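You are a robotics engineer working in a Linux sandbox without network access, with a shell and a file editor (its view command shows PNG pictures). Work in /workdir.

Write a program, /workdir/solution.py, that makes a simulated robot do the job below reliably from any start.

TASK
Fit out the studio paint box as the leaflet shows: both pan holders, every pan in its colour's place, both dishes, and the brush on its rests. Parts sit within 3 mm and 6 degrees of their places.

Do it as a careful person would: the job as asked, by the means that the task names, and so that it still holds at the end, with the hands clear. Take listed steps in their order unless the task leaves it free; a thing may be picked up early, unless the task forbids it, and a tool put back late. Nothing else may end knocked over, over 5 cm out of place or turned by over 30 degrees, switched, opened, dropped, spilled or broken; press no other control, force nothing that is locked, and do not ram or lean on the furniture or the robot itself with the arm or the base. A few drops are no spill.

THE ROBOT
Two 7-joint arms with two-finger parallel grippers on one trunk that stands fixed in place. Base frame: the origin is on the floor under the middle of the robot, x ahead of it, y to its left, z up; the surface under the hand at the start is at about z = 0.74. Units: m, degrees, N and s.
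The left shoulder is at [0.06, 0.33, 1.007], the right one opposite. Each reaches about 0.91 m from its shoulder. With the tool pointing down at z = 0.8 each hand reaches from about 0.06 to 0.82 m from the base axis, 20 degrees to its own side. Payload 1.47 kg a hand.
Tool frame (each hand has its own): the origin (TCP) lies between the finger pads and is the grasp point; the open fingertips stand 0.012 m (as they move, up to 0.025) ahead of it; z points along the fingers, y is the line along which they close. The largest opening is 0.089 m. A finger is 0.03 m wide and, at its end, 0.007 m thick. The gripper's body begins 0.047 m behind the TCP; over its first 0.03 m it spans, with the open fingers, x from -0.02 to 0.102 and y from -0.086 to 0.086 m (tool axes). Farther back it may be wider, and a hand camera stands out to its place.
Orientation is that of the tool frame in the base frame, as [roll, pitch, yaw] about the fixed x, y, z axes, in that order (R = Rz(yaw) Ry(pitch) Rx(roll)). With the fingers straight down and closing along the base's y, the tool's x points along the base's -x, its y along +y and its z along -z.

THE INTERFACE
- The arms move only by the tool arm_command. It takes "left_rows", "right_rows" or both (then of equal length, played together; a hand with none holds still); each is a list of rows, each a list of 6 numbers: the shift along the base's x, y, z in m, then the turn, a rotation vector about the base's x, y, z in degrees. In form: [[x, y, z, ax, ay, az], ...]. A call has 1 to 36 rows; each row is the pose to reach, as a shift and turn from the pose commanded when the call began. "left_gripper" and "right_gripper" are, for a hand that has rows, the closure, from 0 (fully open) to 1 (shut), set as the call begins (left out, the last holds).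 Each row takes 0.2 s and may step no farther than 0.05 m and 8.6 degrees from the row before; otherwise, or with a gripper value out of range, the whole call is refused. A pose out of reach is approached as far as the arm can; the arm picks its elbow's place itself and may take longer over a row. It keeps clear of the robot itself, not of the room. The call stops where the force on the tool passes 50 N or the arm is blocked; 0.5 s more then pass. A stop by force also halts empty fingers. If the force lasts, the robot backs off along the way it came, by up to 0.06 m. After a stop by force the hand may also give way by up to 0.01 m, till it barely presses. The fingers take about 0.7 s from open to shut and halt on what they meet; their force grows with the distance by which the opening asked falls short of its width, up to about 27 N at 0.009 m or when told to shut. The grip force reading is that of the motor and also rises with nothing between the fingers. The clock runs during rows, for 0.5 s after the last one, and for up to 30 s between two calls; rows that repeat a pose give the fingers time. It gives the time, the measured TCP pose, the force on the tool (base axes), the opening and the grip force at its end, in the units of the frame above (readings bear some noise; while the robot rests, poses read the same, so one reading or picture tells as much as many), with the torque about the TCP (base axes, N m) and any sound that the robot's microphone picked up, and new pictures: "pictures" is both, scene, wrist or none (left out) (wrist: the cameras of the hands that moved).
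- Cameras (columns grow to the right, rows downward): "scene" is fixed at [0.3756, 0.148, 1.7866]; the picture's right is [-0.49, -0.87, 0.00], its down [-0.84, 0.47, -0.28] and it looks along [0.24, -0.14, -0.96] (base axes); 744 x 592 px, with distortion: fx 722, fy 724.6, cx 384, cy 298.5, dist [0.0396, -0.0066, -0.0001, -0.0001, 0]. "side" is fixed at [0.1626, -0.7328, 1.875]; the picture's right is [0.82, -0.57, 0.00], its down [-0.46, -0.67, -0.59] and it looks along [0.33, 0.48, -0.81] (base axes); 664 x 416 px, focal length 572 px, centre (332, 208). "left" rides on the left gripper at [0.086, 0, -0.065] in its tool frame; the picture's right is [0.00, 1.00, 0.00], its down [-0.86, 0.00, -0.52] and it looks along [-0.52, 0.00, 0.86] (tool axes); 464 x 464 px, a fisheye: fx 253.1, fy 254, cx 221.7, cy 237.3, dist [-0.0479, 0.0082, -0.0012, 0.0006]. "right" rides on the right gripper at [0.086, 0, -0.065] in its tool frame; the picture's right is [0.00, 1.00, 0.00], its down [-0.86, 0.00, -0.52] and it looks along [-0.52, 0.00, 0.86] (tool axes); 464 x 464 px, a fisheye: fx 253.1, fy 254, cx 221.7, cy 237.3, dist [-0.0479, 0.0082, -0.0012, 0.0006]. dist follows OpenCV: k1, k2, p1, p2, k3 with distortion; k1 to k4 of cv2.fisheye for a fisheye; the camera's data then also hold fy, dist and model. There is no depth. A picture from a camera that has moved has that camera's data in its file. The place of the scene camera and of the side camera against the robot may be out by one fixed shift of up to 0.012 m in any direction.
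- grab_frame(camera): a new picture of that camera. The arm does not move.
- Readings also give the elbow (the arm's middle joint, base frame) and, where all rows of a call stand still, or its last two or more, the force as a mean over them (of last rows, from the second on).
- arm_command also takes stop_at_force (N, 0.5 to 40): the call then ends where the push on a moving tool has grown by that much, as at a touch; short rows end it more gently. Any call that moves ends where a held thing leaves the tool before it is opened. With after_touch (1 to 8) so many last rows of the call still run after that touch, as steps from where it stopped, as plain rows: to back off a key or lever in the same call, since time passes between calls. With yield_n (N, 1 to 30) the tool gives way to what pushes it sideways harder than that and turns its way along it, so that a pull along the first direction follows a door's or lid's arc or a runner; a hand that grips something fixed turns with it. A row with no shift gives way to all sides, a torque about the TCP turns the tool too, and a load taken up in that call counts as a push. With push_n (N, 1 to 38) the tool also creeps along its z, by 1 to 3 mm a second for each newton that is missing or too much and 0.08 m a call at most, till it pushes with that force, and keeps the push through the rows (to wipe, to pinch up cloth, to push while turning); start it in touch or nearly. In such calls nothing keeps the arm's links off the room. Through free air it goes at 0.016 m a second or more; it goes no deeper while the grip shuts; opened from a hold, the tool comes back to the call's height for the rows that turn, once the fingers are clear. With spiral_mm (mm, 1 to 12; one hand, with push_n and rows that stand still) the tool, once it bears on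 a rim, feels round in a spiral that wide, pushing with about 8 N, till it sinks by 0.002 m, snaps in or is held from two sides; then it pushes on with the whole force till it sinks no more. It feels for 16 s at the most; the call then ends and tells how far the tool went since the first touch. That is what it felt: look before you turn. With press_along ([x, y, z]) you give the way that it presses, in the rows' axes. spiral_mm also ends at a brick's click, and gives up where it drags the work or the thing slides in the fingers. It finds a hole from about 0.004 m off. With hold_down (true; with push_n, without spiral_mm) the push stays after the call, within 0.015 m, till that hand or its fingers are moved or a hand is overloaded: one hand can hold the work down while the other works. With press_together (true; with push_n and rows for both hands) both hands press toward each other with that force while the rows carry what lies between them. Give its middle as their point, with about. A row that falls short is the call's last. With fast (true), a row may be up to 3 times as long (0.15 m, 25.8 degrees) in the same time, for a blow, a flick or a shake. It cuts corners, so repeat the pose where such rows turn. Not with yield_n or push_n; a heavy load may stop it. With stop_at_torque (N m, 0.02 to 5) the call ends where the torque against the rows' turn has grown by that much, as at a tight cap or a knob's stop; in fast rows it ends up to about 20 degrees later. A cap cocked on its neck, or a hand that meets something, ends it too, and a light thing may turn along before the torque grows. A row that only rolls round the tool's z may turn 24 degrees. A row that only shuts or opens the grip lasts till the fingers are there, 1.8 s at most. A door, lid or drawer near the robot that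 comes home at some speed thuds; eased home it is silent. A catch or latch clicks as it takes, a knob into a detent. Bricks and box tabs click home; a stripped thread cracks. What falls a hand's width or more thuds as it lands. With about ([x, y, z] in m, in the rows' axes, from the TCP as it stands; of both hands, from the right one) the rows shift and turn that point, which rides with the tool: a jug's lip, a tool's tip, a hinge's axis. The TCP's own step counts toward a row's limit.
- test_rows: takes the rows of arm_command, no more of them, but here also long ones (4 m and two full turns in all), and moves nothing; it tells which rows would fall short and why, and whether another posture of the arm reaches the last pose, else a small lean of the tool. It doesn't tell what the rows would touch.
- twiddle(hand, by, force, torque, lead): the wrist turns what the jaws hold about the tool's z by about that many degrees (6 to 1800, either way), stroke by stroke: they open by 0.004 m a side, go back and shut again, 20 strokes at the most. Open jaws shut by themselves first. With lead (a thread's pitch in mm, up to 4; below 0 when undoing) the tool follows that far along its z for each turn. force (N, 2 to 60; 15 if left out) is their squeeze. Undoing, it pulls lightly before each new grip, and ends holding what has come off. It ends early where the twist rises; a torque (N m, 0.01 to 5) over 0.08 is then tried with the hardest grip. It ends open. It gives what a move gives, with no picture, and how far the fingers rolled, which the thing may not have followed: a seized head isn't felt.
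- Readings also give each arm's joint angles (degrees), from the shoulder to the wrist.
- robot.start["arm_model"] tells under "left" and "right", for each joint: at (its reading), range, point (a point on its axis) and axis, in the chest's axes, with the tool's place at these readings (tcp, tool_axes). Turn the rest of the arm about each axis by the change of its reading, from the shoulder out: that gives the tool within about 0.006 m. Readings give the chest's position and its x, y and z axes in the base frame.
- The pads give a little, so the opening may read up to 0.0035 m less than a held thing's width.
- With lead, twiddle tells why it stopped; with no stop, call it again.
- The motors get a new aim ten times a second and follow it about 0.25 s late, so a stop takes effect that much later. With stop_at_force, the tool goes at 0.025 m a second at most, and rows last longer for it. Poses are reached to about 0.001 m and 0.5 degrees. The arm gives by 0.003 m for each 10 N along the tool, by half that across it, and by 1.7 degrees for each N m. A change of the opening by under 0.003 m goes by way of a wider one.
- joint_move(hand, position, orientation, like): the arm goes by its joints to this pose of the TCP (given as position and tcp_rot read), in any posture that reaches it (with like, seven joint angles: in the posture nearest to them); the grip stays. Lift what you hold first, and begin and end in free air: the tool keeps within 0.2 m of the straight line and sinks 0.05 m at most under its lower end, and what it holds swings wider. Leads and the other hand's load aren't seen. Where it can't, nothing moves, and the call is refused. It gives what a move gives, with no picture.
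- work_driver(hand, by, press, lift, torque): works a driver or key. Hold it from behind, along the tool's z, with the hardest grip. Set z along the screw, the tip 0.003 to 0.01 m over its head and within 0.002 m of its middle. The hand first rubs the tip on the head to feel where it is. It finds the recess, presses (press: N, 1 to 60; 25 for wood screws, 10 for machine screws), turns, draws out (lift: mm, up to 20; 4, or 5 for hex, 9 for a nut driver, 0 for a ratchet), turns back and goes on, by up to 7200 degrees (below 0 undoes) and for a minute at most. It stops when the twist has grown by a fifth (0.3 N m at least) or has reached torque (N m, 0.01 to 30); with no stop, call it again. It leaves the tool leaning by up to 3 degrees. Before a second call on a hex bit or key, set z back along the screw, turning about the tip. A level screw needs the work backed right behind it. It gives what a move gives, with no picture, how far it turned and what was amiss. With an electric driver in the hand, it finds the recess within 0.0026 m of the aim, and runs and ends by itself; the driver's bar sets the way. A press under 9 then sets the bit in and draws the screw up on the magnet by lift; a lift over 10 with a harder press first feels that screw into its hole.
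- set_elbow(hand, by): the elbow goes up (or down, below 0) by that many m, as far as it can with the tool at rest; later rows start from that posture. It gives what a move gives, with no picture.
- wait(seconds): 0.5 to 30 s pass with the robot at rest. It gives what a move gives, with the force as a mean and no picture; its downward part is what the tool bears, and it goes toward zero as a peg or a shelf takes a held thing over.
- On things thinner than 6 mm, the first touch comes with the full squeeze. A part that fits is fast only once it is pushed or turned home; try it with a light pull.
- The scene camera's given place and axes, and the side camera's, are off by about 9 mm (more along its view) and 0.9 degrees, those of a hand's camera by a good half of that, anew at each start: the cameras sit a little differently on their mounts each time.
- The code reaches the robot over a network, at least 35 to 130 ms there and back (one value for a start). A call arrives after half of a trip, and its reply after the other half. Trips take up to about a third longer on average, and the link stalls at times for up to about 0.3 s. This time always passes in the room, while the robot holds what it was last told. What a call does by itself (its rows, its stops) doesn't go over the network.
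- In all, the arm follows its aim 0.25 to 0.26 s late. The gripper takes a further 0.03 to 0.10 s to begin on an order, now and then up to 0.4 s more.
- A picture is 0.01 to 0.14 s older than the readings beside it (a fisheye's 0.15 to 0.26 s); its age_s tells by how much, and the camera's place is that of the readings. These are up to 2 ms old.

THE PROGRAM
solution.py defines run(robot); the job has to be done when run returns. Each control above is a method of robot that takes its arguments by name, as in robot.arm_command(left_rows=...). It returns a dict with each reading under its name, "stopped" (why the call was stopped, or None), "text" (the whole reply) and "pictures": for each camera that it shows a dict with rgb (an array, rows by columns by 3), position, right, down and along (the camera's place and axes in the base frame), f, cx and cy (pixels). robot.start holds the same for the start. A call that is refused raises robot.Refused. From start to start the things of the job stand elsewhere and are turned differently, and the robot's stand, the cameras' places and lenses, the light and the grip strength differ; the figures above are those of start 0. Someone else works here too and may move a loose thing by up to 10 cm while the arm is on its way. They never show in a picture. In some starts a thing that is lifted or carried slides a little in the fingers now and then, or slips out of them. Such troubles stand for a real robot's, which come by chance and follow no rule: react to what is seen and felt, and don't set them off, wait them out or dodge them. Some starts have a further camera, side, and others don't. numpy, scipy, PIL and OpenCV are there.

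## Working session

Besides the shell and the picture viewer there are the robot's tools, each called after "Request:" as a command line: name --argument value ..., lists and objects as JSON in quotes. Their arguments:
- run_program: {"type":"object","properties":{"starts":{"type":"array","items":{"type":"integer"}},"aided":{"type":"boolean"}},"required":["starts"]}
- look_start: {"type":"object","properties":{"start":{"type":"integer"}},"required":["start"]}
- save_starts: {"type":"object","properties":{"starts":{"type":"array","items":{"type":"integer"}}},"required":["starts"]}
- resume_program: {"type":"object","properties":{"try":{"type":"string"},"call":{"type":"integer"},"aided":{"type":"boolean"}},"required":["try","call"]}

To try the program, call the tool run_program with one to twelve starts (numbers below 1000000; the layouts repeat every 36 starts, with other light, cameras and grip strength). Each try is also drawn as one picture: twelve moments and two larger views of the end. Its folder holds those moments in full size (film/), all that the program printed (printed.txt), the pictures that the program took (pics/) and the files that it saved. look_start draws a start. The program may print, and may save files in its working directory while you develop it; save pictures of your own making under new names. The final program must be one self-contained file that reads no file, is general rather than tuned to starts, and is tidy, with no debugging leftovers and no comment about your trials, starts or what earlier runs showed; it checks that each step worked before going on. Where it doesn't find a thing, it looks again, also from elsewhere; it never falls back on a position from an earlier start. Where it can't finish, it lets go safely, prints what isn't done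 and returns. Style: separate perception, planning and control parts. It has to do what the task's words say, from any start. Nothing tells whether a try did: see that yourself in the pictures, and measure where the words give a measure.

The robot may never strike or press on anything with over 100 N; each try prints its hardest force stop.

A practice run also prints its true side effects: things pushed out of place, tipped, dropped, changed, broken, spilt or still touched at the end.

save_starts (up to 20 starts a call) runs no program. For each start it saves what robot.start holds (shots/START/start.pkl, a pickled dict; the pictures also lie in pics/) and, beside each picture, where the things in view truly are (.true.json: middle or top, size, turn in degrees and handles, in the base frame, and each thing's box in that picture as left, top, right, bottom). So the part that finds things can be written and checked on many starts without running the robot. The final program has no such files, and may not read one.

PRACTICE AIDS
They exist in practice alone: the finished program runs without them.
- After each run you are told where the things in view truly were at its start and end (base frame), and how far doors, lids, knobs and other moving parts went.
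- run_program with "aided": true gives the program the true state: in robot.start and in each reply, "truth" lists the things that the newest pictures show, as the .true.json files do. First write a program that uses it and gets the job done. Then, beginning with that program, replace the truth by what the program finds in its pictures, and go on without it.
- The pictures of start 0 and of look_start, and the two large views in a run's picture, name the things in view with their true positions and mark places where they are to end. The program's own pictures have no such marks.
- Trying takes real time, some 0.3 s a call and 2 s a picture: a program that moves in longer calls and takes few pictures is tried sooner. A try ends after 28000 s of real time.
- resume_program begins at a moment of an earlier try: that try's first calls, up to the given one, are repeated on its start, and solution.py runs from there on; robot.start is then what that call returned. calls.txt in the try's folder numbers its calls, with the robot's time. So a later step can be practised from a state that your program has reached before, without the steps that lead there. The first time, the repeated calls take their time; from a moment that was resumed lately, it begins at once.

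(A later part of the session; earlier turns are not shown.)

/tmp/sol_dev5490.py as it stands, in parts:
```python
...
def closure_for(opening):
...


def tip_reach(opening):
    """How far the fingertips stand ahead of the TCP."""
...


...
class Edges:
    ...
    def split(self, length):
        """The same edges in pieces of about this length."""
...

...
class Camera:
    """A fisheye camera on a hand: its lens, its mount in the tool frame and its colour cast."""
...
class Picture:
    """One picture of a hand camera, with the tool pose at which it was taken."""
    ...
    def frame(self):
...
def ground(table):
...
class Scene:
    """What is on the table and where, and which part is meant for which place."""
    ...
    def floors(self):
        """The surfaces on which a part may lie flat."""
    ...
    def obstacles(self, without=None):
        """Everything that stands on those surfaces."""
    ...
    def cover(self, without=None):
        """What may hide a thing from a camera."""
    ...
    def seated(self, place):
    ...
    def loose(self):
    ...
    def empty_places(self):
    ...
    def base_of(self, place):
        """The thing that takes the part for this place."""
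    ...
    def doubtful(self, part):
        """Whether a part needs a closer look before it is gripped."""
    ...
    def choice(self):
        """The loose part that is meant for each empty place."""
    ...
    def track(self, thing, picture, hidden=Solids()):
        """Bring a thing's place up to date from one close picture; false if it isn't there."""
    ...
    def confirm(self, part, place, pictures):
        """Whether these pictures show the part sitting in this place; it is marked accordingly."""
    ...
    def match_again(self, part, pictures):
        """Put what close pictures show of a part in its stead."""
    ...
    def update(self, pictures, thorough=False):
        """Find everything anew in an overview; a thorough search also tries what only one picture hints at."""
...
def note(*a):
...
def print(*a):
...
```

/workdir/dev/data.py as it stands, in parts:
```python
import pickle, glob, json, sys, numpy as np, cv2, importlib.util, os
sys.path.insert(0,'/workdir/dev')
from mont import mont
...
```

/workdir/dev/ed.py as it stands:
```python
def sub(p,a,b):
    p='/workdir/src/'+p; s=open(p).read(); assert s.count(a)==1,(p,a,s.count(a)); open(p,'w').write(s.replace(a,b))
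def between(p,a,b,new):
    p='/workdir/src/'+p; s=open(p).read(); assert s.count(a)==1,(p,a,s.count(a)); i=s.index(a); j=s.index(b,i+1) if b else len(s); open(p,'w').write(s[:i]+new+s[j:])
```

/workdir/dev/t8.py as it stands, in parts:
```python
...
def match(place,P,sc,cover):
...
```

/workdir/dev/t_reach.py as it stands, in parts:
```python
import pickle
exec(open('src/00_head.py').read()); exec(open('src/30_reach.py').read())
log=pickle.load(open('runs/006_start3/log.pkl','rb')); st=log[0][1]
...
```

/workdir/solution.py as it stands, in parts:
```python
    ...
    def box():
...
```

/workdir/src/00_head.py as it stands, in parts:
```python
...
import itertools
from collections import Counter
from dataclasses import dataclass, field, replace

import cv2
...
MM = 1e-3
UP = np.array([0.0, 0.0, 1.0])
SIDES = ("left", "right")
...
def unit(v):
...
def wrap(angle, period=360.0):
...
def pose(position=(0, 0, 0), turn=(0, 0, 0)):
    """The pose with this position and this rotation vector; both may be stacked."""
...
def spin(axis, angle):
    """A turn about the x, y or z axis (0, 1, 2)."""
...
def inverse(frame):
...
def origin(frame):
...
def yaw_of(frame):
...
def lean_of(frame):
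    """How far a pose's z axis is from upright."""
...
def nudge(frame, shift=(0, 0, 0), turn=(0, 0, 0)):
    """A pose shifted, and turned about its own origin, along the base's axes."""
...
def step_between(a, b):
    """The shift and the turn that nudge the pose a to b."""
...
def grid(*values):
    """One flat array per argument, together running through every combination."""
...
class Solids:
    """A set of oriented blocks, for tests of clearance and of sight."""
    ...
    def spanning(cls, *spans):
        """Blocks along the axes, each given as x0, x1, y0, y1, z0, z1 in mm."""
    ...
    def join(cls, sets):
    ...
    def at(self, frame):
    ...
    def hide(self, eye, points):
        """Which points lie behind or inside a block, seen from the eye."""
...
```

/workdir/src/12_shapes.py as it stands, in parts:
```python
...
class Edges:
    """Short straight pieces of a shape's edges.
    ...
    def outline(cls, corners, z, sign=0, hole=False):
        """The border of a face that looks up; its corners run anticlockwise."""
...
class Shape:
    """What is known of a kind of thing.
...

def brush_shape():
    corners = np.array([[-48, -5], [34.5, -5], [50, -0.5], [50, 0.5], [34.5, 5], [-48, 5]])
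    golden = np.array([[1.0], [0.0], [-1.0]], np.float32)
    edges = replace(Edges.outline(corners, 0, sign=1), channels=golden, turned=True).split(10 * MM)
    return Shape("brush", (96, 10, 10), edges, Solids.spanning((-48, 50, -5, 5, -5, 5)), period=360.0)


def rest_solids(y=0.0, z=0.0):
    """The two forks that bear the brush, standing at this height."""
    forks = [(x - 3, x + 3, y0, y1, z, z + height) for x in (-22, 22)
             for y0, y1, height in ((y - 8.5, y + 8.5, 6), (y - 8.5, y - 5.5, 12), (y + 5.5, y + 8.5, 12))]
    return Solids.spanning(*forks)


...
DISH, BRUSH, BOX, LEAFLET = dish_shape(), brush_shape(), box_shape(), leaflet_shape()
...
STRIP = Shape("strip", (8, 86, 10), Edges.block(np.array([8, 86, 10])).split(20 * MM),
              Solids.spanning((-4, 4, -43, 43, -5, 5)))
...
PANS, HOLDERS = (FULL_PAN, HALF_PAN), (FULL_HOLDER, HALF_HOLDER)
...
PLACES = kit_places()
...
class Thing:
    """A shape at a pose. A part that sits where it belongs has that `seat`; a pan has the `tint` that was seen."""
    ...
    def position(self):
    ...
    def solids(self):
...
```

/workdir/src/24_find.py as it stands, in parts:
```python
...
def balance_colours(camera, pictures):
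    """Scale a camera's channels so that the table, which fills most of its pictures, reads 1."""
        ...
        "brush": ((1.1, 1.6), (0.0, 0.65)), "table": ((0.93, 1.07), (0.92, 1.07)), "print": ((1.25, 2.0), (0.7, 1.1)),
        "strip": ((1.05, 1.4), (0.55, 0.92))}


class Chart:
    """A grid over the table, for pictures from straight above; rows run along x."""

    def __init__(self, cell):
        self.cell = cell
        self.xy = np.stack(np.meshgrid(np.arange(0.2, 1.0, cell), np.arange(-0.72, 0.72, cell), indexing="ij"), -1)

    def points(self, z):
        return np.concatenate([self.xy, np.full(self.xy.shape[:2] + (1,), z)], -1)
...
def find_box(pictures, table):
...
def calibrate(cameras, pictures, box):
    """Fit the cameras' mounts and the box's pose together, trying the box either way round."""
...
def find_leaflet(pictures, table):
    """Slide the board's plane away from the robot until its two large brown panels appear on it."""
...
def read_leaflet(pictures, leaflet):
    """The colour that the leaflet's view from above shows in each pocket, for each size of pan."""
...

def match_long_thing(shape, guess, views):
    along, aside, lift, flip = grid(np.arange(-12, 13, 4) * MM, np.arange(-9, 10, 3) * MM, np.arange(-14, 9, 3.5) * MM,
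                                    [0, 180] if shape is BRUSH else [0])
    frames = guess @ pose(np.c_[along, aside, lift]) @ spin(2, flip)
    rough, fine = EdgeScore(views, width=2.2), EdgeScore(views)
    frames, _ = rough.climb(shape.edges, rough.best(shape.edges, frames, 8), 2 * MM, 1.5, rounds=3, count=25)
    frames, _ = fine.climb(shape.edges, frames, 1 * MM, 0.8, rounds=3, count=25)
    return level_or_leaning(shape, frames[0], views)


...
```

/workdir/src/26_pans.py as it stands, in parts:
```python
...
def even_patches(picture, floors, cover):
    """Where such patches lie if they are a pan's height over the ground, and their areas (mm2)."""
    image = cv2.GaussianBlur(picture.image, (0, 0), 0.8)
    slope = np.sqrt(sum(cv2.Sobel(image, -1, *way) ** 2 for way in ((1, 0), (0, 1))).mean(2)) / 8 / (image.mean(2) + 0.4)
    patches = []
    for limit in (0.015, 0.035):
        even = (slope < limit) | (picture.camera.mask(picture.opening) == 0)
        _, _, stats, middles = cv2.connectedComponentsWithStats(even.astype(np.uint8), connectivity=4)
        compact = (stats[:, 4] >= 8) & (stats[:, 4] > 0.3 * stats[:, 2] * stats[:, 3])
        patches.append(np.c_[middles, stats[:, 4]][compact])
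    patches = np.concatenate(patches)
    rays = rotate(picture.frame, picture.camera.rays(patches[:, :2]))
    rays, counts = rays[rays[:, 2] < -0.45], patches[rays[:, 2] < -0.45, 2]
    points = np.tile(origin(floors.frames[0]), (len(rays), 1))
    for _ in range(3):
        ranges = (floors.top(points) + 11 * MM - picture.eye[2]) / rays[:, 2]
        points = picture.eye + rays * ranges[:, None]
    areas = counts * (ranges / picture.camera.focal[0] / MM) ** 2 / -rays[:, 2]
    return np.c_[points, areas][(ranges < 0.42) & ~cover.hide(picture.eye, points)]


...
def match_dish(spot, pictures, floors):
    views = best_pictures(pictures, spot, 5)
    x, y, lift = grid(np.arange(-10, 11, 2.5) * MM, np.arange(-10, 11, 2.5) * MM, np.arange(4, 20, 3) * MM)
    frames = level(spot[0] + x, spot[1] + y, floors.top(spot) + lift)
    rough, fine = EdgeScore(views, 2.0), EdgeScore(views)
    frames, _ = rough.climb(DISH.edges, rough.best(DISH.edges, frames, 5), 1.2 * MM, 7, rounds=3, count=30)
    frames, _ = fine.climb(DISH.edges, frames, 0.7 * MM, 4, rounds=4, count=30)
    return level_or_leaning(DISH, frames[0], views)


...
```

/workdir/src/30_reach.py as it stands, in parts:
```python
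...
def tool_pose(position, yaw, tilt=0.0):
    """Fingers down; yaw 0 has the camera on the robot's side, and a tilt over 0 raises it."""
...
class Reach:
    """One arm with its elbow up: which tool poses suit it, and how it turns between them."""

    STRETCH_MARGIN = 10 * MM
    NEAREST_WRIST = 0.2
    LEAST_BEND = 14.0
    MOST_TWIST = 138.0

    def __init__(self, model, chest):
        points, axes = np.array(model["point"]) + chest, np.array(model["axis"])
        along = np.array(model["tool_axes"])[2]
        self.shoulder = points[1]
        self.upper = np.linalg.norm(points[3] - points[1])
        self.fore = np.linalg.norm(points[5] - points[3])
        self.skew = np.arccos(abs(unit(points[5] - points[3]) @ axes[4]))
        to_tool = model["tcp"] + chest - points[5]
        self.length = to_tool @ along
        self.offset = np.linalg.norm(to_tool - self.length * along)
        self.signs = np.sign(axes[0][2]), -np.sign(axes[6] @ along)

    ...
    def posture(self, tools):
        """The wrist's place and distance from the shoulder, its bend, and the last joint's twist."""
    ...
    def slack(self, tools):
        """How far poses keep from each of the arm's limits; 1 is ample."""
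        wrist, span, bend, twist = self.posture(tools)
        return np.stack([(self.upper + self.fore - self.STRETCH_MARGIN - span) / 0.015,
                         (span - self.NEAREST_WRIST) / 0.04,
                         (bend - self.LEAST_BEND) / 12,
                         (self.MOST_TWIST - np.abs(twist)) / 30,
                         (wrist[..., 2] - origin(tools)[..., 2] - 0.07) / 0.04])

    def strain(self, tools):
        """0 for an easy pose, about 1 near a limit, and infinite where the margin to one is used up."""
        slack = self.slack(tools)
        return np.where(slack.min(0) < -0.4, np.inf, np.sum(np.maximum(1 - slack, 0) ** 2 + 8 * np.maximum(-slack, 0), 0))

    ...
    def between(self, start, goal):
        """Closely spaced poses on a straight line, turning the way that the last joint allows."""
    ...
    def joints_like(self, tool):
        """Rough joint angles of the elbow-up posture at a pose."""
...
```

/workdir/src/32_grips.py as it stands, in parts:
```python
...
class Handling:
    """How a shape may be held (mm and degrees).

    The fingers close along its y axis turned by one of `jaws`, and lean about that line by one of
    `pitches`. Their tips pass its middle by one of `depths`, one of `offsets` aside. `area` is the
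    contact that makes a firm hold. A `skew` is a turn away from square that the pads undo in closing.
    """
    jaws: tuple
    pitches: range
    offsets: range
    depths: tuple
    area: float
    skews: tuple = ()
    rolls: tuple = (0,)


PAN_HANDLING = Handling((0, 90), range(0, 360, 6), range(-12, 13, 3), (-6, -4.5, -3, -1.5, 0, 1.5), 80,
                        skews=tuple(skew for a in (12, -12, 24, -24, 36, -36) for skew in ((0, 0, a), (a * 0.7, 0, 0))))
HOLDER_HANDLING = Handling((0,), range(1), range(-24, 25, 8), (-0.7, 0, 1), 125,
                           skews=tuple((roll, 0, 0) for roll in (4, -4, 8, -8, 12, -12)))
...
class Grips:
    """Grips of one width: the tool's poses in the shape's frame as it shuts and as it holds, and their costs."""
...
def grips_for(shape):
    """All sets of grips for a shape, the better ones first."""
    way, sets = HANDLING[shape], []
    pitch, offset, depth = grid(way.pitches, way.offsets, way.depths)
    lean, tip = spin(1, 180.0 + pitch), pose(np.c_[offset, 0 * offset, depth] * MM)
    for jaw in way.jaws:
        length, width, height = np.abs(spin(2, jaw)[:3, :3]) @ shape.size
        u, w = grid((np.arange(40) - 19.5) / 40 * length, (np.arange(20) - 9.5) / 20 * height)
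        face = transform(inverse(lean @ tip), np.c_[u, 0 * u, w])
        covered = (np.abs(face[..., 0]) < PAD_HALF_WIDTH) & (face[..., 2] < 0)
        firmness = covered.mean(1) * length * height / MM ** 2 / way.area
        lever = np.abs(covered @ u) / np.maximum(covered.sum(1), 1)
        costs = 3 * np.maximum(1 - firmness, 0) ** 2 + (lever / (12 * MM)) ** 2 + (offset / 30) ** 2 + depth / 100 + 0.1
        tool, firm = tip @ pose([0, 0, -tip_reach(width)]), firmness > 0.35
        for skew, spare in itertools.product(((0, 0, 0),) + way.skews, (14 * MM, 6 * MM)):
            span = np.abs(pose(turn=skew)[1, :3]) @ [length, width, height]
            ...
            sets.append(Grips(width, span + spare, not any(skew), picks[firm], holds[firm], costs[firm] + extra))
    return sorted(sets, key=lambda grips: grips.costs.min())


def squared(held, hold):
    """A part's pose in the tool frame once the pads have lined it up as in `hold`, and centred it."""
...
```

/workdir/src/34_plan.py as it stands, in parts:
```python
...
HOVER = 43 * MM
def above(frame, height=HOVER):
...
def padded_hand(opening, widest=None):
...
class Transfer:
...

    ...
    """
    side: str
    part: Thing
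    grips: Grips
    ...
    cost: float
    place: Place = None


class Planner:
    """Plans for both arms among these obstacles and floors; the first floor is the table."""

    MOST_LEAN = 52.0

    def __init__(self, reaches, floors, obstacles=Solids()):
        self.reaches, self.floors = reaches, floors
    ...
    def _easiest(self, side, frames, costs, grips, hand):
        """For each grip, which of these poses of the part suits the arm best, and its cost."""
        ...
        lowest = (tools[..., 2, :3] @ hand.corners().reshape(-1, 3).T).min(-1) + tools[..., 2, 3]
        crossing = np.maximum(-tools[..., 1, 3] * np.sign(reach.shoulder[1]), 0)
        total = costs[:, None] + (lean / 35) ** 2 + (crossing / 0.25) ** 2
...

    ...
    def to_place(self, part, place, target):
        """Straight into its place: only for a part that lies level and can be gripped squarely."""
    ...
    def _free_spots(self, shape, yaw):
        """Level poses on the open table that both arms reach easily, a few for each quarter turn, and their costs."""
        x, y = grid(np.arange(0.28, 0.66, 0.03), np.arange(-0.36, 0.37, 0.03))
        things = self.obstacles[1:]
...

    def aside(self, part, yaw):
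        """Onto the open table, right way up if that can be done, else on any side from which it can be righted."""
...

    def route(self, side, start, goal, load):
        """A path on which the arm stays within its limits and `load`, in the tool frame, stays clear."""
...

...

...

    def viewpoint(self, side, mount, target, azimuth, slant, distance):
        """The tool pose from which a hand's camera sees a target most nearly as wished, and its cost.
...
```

```bash
cd /workdir && cat > dev/tints.py <<'E'
import glob,re,sys,numpy as np,collections
D=collections.defaultdict(list)
for f in glob.glob('/workdir/runs/%s*/log.txt'%sys.argv[1]):
    L=open(f).read().split('\n')
    for a,b in zip(L,L[1:]):
        m=re.match(r'\d+ tint (\w+ pan) (\d) \[(.*)\]',a)
        if m:
            v=np.array(m.group(3).split(),float); k=int(m.group(2))-1; nv=int(b.split()[6])
            o=np.delete(v,k); D[(m.group(1),k,nv>1)].append((v[k],o.min()-v[k],np.argsort(v)[1]))
for k in sorted(D):
    X=np.array(D[k]); print(k,len(X),'own max %.2f med %.2f'%(X[:,0].max(),np.median(X[:,0])),'margin min %.2f med %.2f'%(X[:,1].min(),np.median(X[:,1])),'next',int(np.median(X[:,2])))
E
python dev/tints.py 011
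```

```text
('full pan', 0, False) 5 own max 0.11 med 0.09 margin min 0.08 med 0.09 next 1
('full pan', 0, True) 57 own max 0.03 med 0.01 margin min 0.15 med 0.18 next 1
('full pan', 1, False) 6 own max 0.10 med 0.08 margin min 0.05 med 0.07 next 2
('full pan', 1, True) 62 own max 0.06 med 0.05 margin min 0.07 med 0.10 next 0
('full pan', 2, False) 4 own max 0.09 med 0.06 margin min 0.08 med 0.09 next 1
('full pan', 2, True) 57 own max 0.09 med 0.04 margin min 0.03 med 0.08 next 1
('full pan', 3, False) 5 own max 0.10 med 0.06 margin min 0.10 med 0.14 next 4
('full pan', 3, True) 58 own max 0.06 med 0.05 margin min 0.12 med 0.14 next 4
('full pan', 4, False) 5 own max 0.09 med 0.06 margin min 0.13 med 0.14 next 5
('full pan', 4, True) 61 own max 0.05 med 0.03 margin min 0.14 med 0.15 next 5
('full pan', 5, False) 5 own max 0.09 med 0.05 margin min 0.10 med 0.12 next 4
('full pan', 5, True) 60 own max 0.08 med 0.02 margin min 0.07 med 0.17 next 4
('full pan', 6, False) 4 own max 0.06 med 0.06 margin min 0.29 med 0.32 next 4
('full pan', 6, True) 61 own max 0.09 med 0.02 margin min 0.22 med 0.35 next 0
('half pan', 0, False) 3 own max 0.09 med 0.09 margin min 0.02 med 0.02 next 6
('half pan', 0, True) 50 own max 0.03 med 0.02 margin min 0.08 med 0.10 next 6
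('half pan', 1, False) 3 own max 0.12 med 0.07 margin min 0.05 med 0.06 next 2
('half pan', 1, True) 46 own max 0.07 med 0.03 margin min 0.07 med 0.11 next 3
('half pan', 2, False) 3 own max 0.11 med 0.06 margin min 0.05 med 0.11 next 1
('half pan', 2, True) 50 own max 0.04 med 0.03 margin min 0.06 med 0.09 next 1
('half pan', 3, False) 3 own max 0.10 med 0.07 margin min 0.07 med 0.09 next 1
('half pan', 3, True) 50 own max 0.04 med 0.03 margin min 0.09 med 0.12 next 0
('half pan', 4, False) 3 own max 0.07 med 0.04 margin min 0.09 med 0.10 next 5
('half pan', 4, True) 50 own max 0.04 med 0.03 margin min 0.04 med 0.08 next 5
('half pan', 5, False) 3 own max 0.07 med 0.05 margin min 0.04 med 0.05 next 4
('half pan', 5, True) 46 own max 0.04 med 0.03 margin min 0.10 med 0.11 next 4
('half pan', 6, False) 3 own max 0.06 med 0.06 margin min -0.01 med 0.00 next 7
('half pan', 6, True) 50 own max 0.09 med 0.03 margin min -0.07 med 0.10 next 0
('half pan', 7, False) 3 own max 0.05 med 0.04 margin min 0.10 med 0.11 next 6
('half pan', 7, True) 50 own max 0.03 med 0.01 margin min 0.06 med 0.11 next 6
```

```bash
cd /workdir && cp -r src /tmp/src_011 && cp -r src v/src_011 && cat > src/40_control.py <<'E'
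# ----------------------------------------------------------------------------------------------
# Control
# ----------------------------------------------------------------------------------------------

class Trouble(Exception):
    """A step did not go as planned."""


class Arm:
    """Turns paths into calls for one arm, and keeps its newest readings.

    Rows count from the commanded pose, `aim`, round which the readings scatter by a mm or so;
    so it is carried from call to call and only drawn toward them.
    """

    ROW_SHIFT = 45 * MM
    ROW_TURN = 7.7
    MOST_ROWS = 30
    TOUCH = 3.0
    PUSH = 2.0

    def __init__(self, robot, side):
        self.robot, self.side = robot, side
        self._read(robot.start)
        self.aim = self.tool
        self.reach = Reach(robot.start["arm_model"][side], np.array(robot.start["chest position"]))
        self.camera = Camera(robot.start["pictures"][side], self.tool)

    def _read(self, reply):
        self.tool = pose(reply[self.side + "_position"])
        self.tool[:3, :3] = Rotation.from_euler("xyz", reply[self.side + "_tcp_rot"], degrees=True).as_matrix()
        self.opening = reply[self.side + "_gripper_width"]
        self.contorted = abs(reply[self.side + "_joint angles"][2]) > 65

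    def _call(self, control, **arguments):
        try:
            reply = getattr(self.robot, control)(**arguments)
        except self.robot.Refused as refusal:
            raise Trouble(f"the {self.side} arm refused a move: {refusal}") from None
        self._read(reply)
        return reply

    def _command(self, tools, opening=None, **options):
        options[self.side + "_rows"] = np.hstack(step_between(self.aim, np.asarray(tools))).tolist()
        if opening is not None:
            options[self.side + "_gripper"] = closure_for(opening)
        return self._call("arm_command", **options)

    def _settle(self, aim, share):
        """Take this as the commanded pose, drawn toward the reading by a share of their difference."""
        shift, turn = step_between(aim, self.tool)
        share = share if np.linalg.norm(shift) < 10 * MM else 1.0
        self.aim = nudge(aim, share * shift, share * turn)

    def height_over(self, tool):
        return self.tool[2, 3] - tool[2, 3]

    def _spaced(self, path, step):
        """Poses along a path, one a row, slowing down toward its end."""
        path = np.concatenate([[self.aim], path])
        shifts, turns = step_between(path[:-1], path[1:])
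        rows = np.maximum(np.linalg.norm(shifts, axis=1) / step, np.linalg.norm(turns, axis=1) / self.ROW_TURN)
        along = np.r_[0, np.cumsum(rows + 1e-9)]
        ease = min(0.4, along[-1] / 3)
        marks = np.r_[np.linspace(0, along[-1] - ease, int(along[-1] - ease) + 2)[1:], along[-1]]
        leg = np.clip(np.searchsorted(along, marks) - 1, 0, len(rows) - 1)
        share = ((marks - along[leg]) / np.diff(along)[leg])[:, None]
        return nudge(path[leg], shifts[leg] * share, turns[leg] * share)

    def follow(self, path, opening=None, look=False, step=ROW_SHIFT):
        """Go along closely spaced poses to the last one; with `look`, rest there and take a picture."""
        tools = self._spaced(path, step)
        tools = np.concatenate([tools] + [tools[-1:]] * 2 * look)
        parts = np.array_split(tools, (len(tools) - 1) // self.MOST_ROWS + 1)
        for part in parts:
            reply = self._command(part, opening, pictures="wrist" if look and part is parts[-1] else "none")
            self._settle(part[-1], 1.0 if reply["stopped"] else 0.2 * (part is parts[-1]))
            if reply["stopped"] or np.linalg.norm(origin(part[-1]) - origin(self.tool)) > 10 * MM:
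                raise Trouble(f"the {self.side} hand stopped short ({reply['stopped'] or 'out of reach'})")
        return Picture(self.camera, reply["pictures"][self.side]["rgb"], self.tool, self.opening) if look else None

    def swing(self, tool):
        """Go by the joints to the elbow-up posture at this pose."""
        angles = Rotation.from_matrix(tool[:3, :3]).as_euler("xyz", degrees=True)
        self._call("joint_move", hand=self.side, position=origin(tool).tolist(), orientation=angles.tolist(),
                   like=self.reach.joints_like(tool))
        self._settle(tool, 0.5)

    def lower(self, tool, step=8 * MM):
        """Go down to a pose on a straight line, unless something is touched first; true if it was."""
        tools = self._spaced([tool], step)
        touched = bool(self._command(tools, stop_at_force=self.TOUCH)["stopped"])
        if touched:
            tool = min(tools, key=lambda row: abs(self.height_over(row)))
            tool = above(tool, self.height_over(tool))
        self._settle(tool, 0.35)
        return touched

    def feel_down(self, tool, clear, past):
        """Go down until something is touched, gently from `clear` above a pose to `past` below it."""
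        if not self.lower(above(tool, clear)):
            self.lower(above(tool, -past), step=2 * MM)

    def scrub(self, tool, width):
        """Bear down lightly and feel round a pose in a figure of eight, so that a held part finds its hollow."""
        phase = np.arange(1, 17)[:, None] / 16 * 2 * np.pi
        shifts = width * (np.sin(2 * phase) * [1, 0, 0] + np.sin(phase) * [0, 1, 0])
        tools = nudge(above(tool, self.aim[2, 3] - tool[2, 3]), shifts, 0.35 * np.sin(3 * phase) * UP)
        self._command(tools, push_n=self.PUSH, press_along=(-UP).tolist())
        self._settle(above(tool, self.height_over(tool)), 0.2)

    def set_opening(self, opening):
        if self._command([self.aim], opening)["stopped"]:
            self.aim = self.tool

E
cat > src/50_job.py <<'E'

# ----------------------------------------------------------------------------------------------
# The job: getting about, looking and handling
# ----------------------------------------------------------------------------------------------

class Worker:
    """Both arms, of which one is out at a time, and the scene as far as they have seen it."""

    ROUGH_TABLE = 0.74
    OVERVIEW = [(x, y, slant) for x, slant, ys in ((0.41, 16, (0.5, 0.3, 0.1)), (0.6, 6, (0.1, 0.3, 0.5)),
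                                                   (0.79, -6, (0.5, 0.3, 0.1))) for y in ys]
    WIDER_VIEW = [(x, y, slant) for x, slant, ys in ((0.33, 16, (0.6, 0.2, 0)), (0.51, 11, (0, 0.2, 0.4, 0.6)),
                                                     (0.7, 0, (0.6, 0.4, 0.2, 0)), (0.86, -10, (0.2, 0.4))) for y in ys]
    ALL_ROUND = ((0, 31), (70, 11), (105, -4), (0, -9), (-70, 11), (-105, -4))
    SCRUBS = np.array([1.0, 1.6, 2.3]) * MM

    def __init__(self, robot):
        self.arms = {side: Arm(robot, side) for side in SIDES}
        self.scene, self.busy, self.load = None, None, None

    def planner(self, without=None):
        reaches = {side: arm.reach for side, arm in self.arms.items()}
        if not self.scene:
            return Planner(reaches, ground(self.ROUGH_TABLE))
        return Planner(reaches, self.scene.floors(), self.scene.obstacles(without))

    # Getting about

    def _rest(self, arm):
        return tool_pose([0.33, 0.48 * arm.reach.outward, self.ROUGH_TABLE + 0.24], 180 + 20 * arm.reach.outward)

    def _travel(self, arm, goal, opening=None, look=False, lift=0.0):
        """Take a hand to a pose by a free route, first straight up by `lift`."""
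        load = padded_hand(min(arm.opening, opening or 1), max(arm.opening, opening or 0))
        if self.load:
            load = Solids.join([load, self.load.solids])
        path = self.planner().route(arm.side, above(arm.tool, lift), goal, load)
        if path is None:
            raise Trouble(f"the {arm.side} arm has no free route")
        return arm.follow(path, opening, look)

    def _reach_out(self, arm, goal, opening):
        """Take an empty hand to a pose and give its picture from there; the other arm makes way."""
        if self.busy is not arm or arm.contorted:
            self.park()
        self.busy = arm
        return self._travel(arm, goal, opening, look=True)

    def park(self):
        """Bring the arm that is out to its rest, in its usual posture."""
        arm, self.busy = self.busy, None
        if arm:
            try:
                self._travel(arm, self._rest(arm))
            except Trouble:
                arm.follow([above(arm.tool, 2 * HOVER)])
                arm.swing(self._rest(arm))
            if arm.contorted:
                with suppress(Trouble):
                    arm.swing(self._rest(arm))

    def withdraw(self):
        """Set down whatever is between the fingers, and take the hand away."""
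        arm, load, self.load = self.busy, self.load, None
        if load and arm.opening > 5 * MM:
            arm.lower(above(arm.tool, -0.15))
        if load:
            arm.set_opening(min(arm.opening + 8 * MM, OPENINGS[-1]))
        if arm and arm.tool[2, 3] < self.ROUGH_TABLE + 0.1:
            arm.follow([above(arm.tool)], step=15 * MM)
        self.park()

    # Looking

    def _in_turn(self):
        return sorted(self.arms.values(), key=lambda arm: arm is not self.busy)

    def _views(self, arm, wishes):
        """Pictures from the viewpoints nearest to these (target, azimuth, slant, distance)."""
        planner = self.planner()
        views = [planner.viewpoint(arm.side, arm.camera.mount, *wish) for wish in wishes]
        return [self._reach_out(arm, tool, OPENINGS[-2]) for tool, cost in views if np.isfinite(cost)]

    def _overview(self, spots, turn=0):
        pictures = []
        for arm in self._in_turn():
            sign = arm.reach.outward
            targets = [(np.array([x, y * sign, self.ROUGH_TABLE]), slant) for x, y, slant in spots]
            pictures += self._views(arm, [(target, arm.reach.bearing(target) + turn * sign, slant, 0.24)
                                          for target, slant in targets])
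        return pictures

    def _round_the_box(self, box):
        pictures = []
        for arm in self._in_turn():
            bearing = arm.reach.bearing(box.position)
            pictures += self._views(arm, [(box.position, bearing + turn, tilt, 0.19) for turn, tilt in self.ALL_ROUND])
        return pictures

    def _close_ups(self, part):
        """Pictures of a part from three sides, by the better arm for it; a pan on edge is seen front and back."""
        planner, point = self.planner(), part.position

        def wishes(arm):
            bearing, slant, turns = arm.reach.bearing(point), 26, np.array([-110, 0, 110])
            if part.shape in PANS and abs(lean_of(part.frame) - 90) < 35:
                front = wrap(np.degrees(np.arctan2(part.frame[1, 2], part.frame[0, 2])) - bearing, 180)
                slant, turns = 40, front - np.copysign([0, 90, 180], front)
            return [(point, bearing + turn, slant, 0.16) for turn in turns]

        def effort(arm):
            costs = [min(planner.viewpoint(arm.side, arm.camera.mount, *wish)[1], 10) for wish in wishes(arm)]
            return sum(costs) + 1.5 * (arm is not self.busy) + max(-point[1] * arm.reach.outward, 0) / 0.1

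        arm = min(self.arms.values(), key=effort)
        return self._views(arm, wishes(arm))

    def get_to_know(self):
        """Find the box, fit the cameras' mounts on it, read the leaflet and find all the rest."""
        for arm in self.arms.values():
            arm.swing(self._rest(arm))
        cameras, pictures = [arm.camera for arm in self.arms.values()], []
        for spots in (self.OVERVIEW, self.WIDER_VIEW):
            pictures += self._overview(spots)
            for camera in cameras:
                balance_colours(camera, pictures)
            if box := find_box(pictures, self.ROUGH_TABLE):
                pictures += self._round_the_box(box)
                calibrate(cameras, pictures, box)
                leaflet = find_leaflet(pictures, box.position[2] - BOX.size[2])
                if leaflet and box.quality > 0.5:
                    self.scene = Scene(box, leaflet, read_leaflet(pictures, leaflet))
                    self.scene.update(pictures)
                    note("scene", self.scene)
                    return
        raise Trouble("the box or the leaflet is nowhere to be seen")

    def survey(self, thorough=False):
        pictures = self._overview(self.OVERVIEW) + (self._overview(self.WIDER_VIEW, 60) if thorough else [])
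        self.scene.update(pictures, thorough)
        note("scene", self.scene)

    def look_over(self):
        """Check from all sides that every part in the box sits as it should."""
        self.scene.check_kit(self._round_the_box(self.scene.box), closely=True)

    def inspect(self, part, place=None):
        """Look at a part closely: does it sit in its place, or else how does it lie?"""
        pictures = self._close_ups(part)
        if not (place and self.scene.lies_at(part, place) and self.scene.confirm(part, place, pictures, closely=True)):
            self.scene.match_again(part, pictures)

    # Handling

    def _pick(self, arm, move):
        part = move.part
        picture = self._reach_out(arm, above(part.frame @ move.pick), move.grips.opening)
        if not self.scene.track(part, picture):
            raise Trouble(f"the {part.shape.name} is not where it was seen")
        tool = part.frame @ move.pick
        if arm.lower(tool) and arm.height_over(tool) > 1.5 * MM:
            raise Trouble(f"the hand met something on its way down to the {part.shape.name}")
        arm.set_opening(0.0)
        self.scene.parts.remove(part)
        self.load = Thing(part.shape, squared(inverse(arm.tool) @ part.frame, move.hold))
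        note("held", self.load.frame @ move.hold, arm.opening / MM)
        self._check_hold(arm, move)

    def _check_hold(self, arm, move):
        if not move.holds(arm.opening):
            raise Trouble(f"the fingers do not hold the {move.part.shape.name} as they should")

    def _holding_at(self, frame):
        """The tool pose that has the held part at this pose."""
        return frame @ inverse(self.load.frame)

    def _insert(self, arm, move):
        """Bring the held part into its place, feeling for the hollow if it lands on the rim; true once it is home."""
        place, scene = move.place, self.scene
        picture = self._travel(arm, above(self._holding_at(scene.target(place) @ move.goal)), look=True,
                               lift=HOVER)
        self._check_hold(arm, move)
        if not scene.track(scene.base_of(place), picture, self.load.solids.at(arm.tool)):
            raise Trouble("the box is not where it was seen")
        home = self._holding_at(scene.target(place) @ move.goal)
        arm.feel_down(home, 9 * MM, 2 * MM)
        heights = [arm.height_over(home)]
        note("insert", inverse(home) @ arm.tool)
        for width in self.SCRUBS:
            if 1.9 * MM < heights[-1] < 12 * MM and not has_sunk_home(place.shape, heights):
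                arm.scrub(home, width)
                heights.append(arm.height_over(home))
                note("scrub", inverse(home) @ arm.tool)
        return has_sunk_home(place.shape, heights)

    def _set_down(self, arm, frame):
        tool = self._holding_at(frame)
        self._travel(arm, above(tool), lift=HOVER)
        arm.feel_down(tool, 5 * MM, 7 * MM)

    def _let_go(self, arm, move):
        """Open the fingers and draw the hand straight up; gives a picture from there."""
        move.part.frame, move.part.inspected = arm.tool @ self.load.frame, False
        arm.set_opening(move.grips.release)
        self.load = None
        self.scene.parts.append(move.part)
        return arm.follow([above(arm.tool)], look=True, step=15 * MM)

    def carry(self, move):
        """Make a transfer and check its outcome; a part that will not go home is set down on the table."""
        arm, part, place = self.arms[move.side], move.part, move.place
        note("carry", move)
        self._pick(arm, move)
        source = arm.tool @ self.load.frame
        try:
            home = bool(place) and (self._insert(arm, move) or self._insert(arm, move))
        except Trouble:
            if move.holds(arm.opening):
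                self._set_down(arm, source)
                self._let_go(arm, move)
            raise
        if not home:
            spot = self.planner().resting_spot(move, yaw_of(self.scene.box.frame)) if place else move.goal
            self._set_down(arm, source if spot is None else spot)
        picture = self._let_go(arm, move)
        if home and part.shape not in HOLDERS:
            self.scene.track(self.scene.base_of(place), picture)
            if self.scene.confirm(part, place, [picture]):
                return
        self.inspect(part, place)


def has_sunk_home(shape, heights):
    """Judge by the hand's heights over home, at the first touch and after each scrub.

    A small part that has slid in the fingers stands higher, but still drops into its hollow or stays there.
    """
    if heights[-1] <= 1.9 * MM:
        return True
    return shape not in HOLDERS and len(heights) > 1 and (heights[-1] < 2.9 * MM or heights[0] - heights[-1] > 3 * MM)


# ----------------------------------------------------------------------------------------------
# The job: deciding what to do next
# ----------------------------------------------------------------------------------------------

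class Stuck(Trouble):
    """With what is known of the scene, no move leads on."""


class Job:
    """Works through the leaflet's steps; after any setback the whole table is surveyed anew."""

    MOST_SETBACKS = 16
    MOST_TRIES = 10
    MOST_CHECKS = 3

    def __init__(self, robot):
        self.worker = Worker(robot)
        self.tries, self.checks = Counter(), 0
        self.uncovered = self.unchecked = False

    @property
    def scene(self):
        return self.worker.scene

    def _carry(self, move):
        self.unchecked = True
        self.uncovered |= move.part.shape in HOLDERS
        self.worker.carry(move)

    def _plan(self, part, place):
        """The next move for a part: into its place, or first onto the open table if that is much safer."""
        planner, target = self.worker.planner(part), self.scene.target(place)
        direct = planner.to_place(part, place, target)
        if direct and (direct.cost < 1.2 or self.tries[place] >= 2):
            return direct
        detour = planner.aside(part, yaw_of(target))
        return direct if direct and (not detour or direct.cost < detour.cost + 1.0) else detour

    def _clear_away(self, parts):
        """Inspect or move one of these parts; false if none can be moved."""
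        for part in parts:
            if self.scene.doubtful(part):
                self.worker.inspect(part)
                return True
            if move := self.worker.planner(part).aside(part, yaw_of(self.scene.box.frame)):
                self._carry(move)
                return True
        return False

    def _advance(self, places):
        """Make one look or move toward filling these places."""
        scene, chosen = self.scene, self.scene.choice()
        wanted = [(place, chosen[place]) for place in places if place in chosen]
        for place, part in wanted:
            if scene.doubtful(part) or scene.lies_at(part, place) and not part.inspected:
                return self.worker.inspect(part, place)
            blockers = scene.blockers(place, part)
            move = not blockers and self._plan(part, place)
            self.tries[place] += bool(blockers or move)
            if move:
                return self._carry(move)
            if self._clear_away(blockers):
                return None
        for part in scene.loose():
            if part not in chosen.values() and not part.inspected and len(wanted) < len(places):
                return self.worker.inspect(part)
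        for place, part in wanted:
            self.tries[place] += 1
            if self._clear_away(scene.neighbours(part)):
                return None
        self.tries.update(dict.fromkeys(places, 3))
        raise Stuck("no way was found to fill " + names_of(places))

    def _next_places(self):
        """The empty places of the earliest step, without those that were given up."""
        places = [place for place in self.scene.empty_places() if self.tries[place] < self.MOST_TRIES
                  and (not place.within or self.scene.seated(place.within))]
        return [place for place in places if place.step == places[0].step]

    def _fill(self):
        """Fill the places, with a survey once the holders hide nothing any more and a check at the end."""
        while (places := self._next_places()) or self.unchecked and self.checks < self.MOST_CHECKS:
            if not places:
                self.worker.look_over()
                self.checks, self.unchecked = self.checks + 1, False
            elif self.uncovered and places[0].shape not in HOLDERS:
                self.worker.survey()
                self.uncovered = False
            else:
                self._advance(places)

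    def work(self):
        setback = None
        for _ in range(self.MOST_SETBACKS):
            try:
                self.worker.withdraw()
                if self.scene:
                    self.worker.survey(thorough=isinstance(setback, Stuck))
                else:
                    self.worker.get_to_know()
                self._fill()
                break
            except Trouble as trouble:
                print(f"Setback: {trouble}.")
                setback = trouble
        with suppress(Trouble):
            self.worker.withdraw()
        return self.scene.empty_places() if self.scene else PLACES


def names_of(places):
    return ", ".join(place.name for place in places)


def run(robot):
    empty = Job(robot).work()
    print(f"Not done: {names_of(empty)}." if empty else "The paint box is fitted out.")
E
cat > /tmp/e1.py <<'E'
import sys; sys.path.insert(0,'/workdir/dev')
from ed import *
sub('00_head.py','from collections import Counter\n','from collections import Counter\nfrom contextlib import suppress\n')
# reach
sub('30_reach.py','        self.shoulder = points[1]\n','        self.shoulder, self.outward = points[1], np.sign(points[1, 1])\n')
sub('30_reach.py','''                         (wrist[..., 2] - origin(tools)[..., 2] - 0.07) / 0.04])''',
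'''                         (wrist[..., 2] - tools[..., 2, 3] - 0.07) / 0.04,
                         (tools[..., 0, 3] - self.TRUNK_MARGIN) / 0.04,
                         (tools[..., 1, 3] * self.outward + self.MOST_CROSSING) / 0.05])''')
sub('30_reach.py','    MOST_TWIST = 138.0\n','    MOST_TWIST = 138.0\n    TRUNK_MARGIN = 0.19\n    MOST_CROSSING = 0.28\n')
sub('30_reach.py','''        return np.where(slack.min(0) < -0.4, np.inf, np.sum(np.maximum(1 - slack, 0) ** 2 + 8 * np.maximum(-slack, 0), 0))''',
'''        strain = np.sum(np.maximum(1 - slack, 0) ** 2 + 8 * np.maximum(-slack, 0), 0)
        return np.where(slack.min(0) < -0.4, np.inf, strain)''')
sub('34_plan.py','np.sign(reach.shoulder[1])','reach.outward')
sub('34_plan.py','''    place: Place = None

''','''    place: Place = None

    def holds(self, opening):
        """Whether shut fingers that stand this far apart have the part between them."""
        if self.grips.square:
            return -3.5 * MM < opening - self.grips.width < 2.5 * MM
        return min(self.part.shape.size[:2]) - 3.5 * MM < opening < self.grips.opening

''')
sub('34_plan.py','np.arange(0.28, 0.66, 0.03)','np.arange(0.31, 0.66, 0.03)')
sub('34_plan.py','''    def route(self''','''    def resting_spot(self, move, yaw):
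        """Where on the open table a held part can be set down as it is, or None."""
        shape, grips = move.part.shape, move.grips
        spots, costs = self._free_spots(shape, yaw)
        if not len(spots):
            return None
        goals = above(spots, shape.size[2] / 2 + 1.2 * MM)
        best, cost = self._easiest(move.side, goals, costs, move.hold[None], padded_hand(grips.width, grips.release))
        return goals[best[0]] if np.isfinite(cost[0]) else None

    def route(self''')
# grips
between('32_grips.py','        covered = (np.abs(face','    return sorted(sets','''        beside, tool = np.abs(face[..., 0]) < PAD_HALF_WIDTH, lean @ tip @ pose([0, 0, -tip_reach(width)])
        for skew in ((0, 0, 0),) + way.skews:
            covered = beside & (face[..., 2] < -np.radians(abs(skew[0])) * width / 2)
            firmness = covered.mean(1) * length * height / MM ** 2 / way.area
            lever = np.abs(covered @ u) / np.maximum(covered.sum(1), 1)
            costs = (0.1 + 3 * np.maximum(1 - firmness, 0) ** 2 + (lever / (12 * MM)) ** 2 + (offset / 30) ** 2
                     + depth / 100 + any(skew) * (1 + np.abs(skew) @ [0.12, 0, 0.07]))
            span, firm = np.abs(pose(turn=skew)[1, :3]) @ [length, width, height], firmness > way.least
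            picks, holds = spin(2, jaw) @ pose(turn=skew) @ tool[firm], spin(2, jaw) @ tool[firm]
            sets += [Grips(width, span + spare, not any(skew), picks, holds, costs[firm] + extra)
                     for spare, extra in ((14 * MM, 0), (6 * MM, 0.6)) if firm.any()]
''')
sub('32_grips.py','''    contact that makes a firm hold. A `skew` is a turn away from square that the pads undo in closing.''',
'''    contact that makes a firm hold, of which a grip needs the share `least`. A `skew` is a turn away
    from square that the pads undo in closing.''')
sub('32_grips.py','    skews: tuple = ()\n','    least: float = 0.35\n    skews: tuple = ()\n')
sub('32_grips.py','(-6, -4.5, -3, -1.5, 0, 1.5), 80','(-6, -4.5, -3, -1.5, 0, 1.5, 3), 80')
sub('32_grips.py','(-0.7, 0, 1), 125,','(-0.7, 0, 1, 2.5, 4), 140, least=0.6,')
# shapes
between('12_shapes.py','def brush_shape','def rest_solids','''def brush_shape():
    """Its outline, and the rims of the handle's end and of the ferrule where they show against something else."""
    lengths, radii = np.array([-47.5, -15, 27, 35, 39.5, 50.5]), np.array([4.4, 4.9, 4.9, 3.2, 3.5, 0.4])
    sides = Edges.outline(np.r_[np.c_[lengths, -radii], np.c_[lengths, radii][::-1]], 0, sign=1)
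    rims = [Edges(np.array([[[x, y, z], [x, -y, z]]]) * MM, unit([[normal, normal]]), np.ones(1)) for x, y, z, normal
            in ((-48.5, 2.5, 3.6, (1, 0, 0.4)), (-48.5, 2.5, -3.6, (-1, 0, 0)), (35, -2, 2.8, (0, 0, 1)))]
    edges = Edges.join(Edges(sides.ends[:-1], sides.faces[:-1], sides.signs[:-1]), *rims)
    edges = replace(edges, channels=np.array([[1], [0], [-1]], np.float32), turned=True).split(10 * MM)
    return Shape("brush", (96, 10, 10), edges, Solids.spanning((-49, 51, -5, 5, -5, 5)), period=360.0)


''')
# find
sub('24_find.py','''        self.xy = np.stack(np.meshgrid(np.arange(0.2, 1.0, cell), np.arange(-0.72, 0.72, cell), indexing="ij"), -1)''',
'''        self.xy = np.stack(np.meshgrid(*(np.arange(*ends, cell) for ends in WORK_AREA.T), indexing="ij"), -1)''')
sub('24_find.py','''class Chart:''','''WORK_AREA = np.array([[0.24, -0.68], [1.0, 0.68]])


class Chart:''')
sub('24_find.py','''"strip": ((1.05, 1.4), (0.55, 0.92))}


WORK''','''"strip": ((1.05, 1.4), (0.55, 0.92))}
WORK''')
between('24_find.py','def match_long_thing','    rough, fine','''def match_long_thing(shape, guess, views):
    turns = {BRUSH: spin(2, [0, 180]), STRIP: spin(2, [0])}.get(shape, spin(0, [0, 20, -20, 40, -40]))
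    shifts = np.stack(grid(np.arange(-12, 13, 4), np.arange(-9, 10, 3), np.arange(-14, 9, 3.5)), 1) * MM
    frames = (guess @ pose(shifts)[:, None] @ turns).reshape(-1, 4, 4)
''')
sub('26_pans.py','''    return np.c_[points, areas][(ranges < 0.42) & ~cover.hide(picture.eye, points)]''',
'''    within = np.all((WORK_AREA[0] < points[:, :2]) & (points[:, :2] < WORK_AREA[1]), axis=1)
    return np.c_[points, areas][within & (ranges < 0.42) & ~cover.hide(picture.eye, points)]''')
E
python /tmp/e1.py
```

```text
(no output)
```

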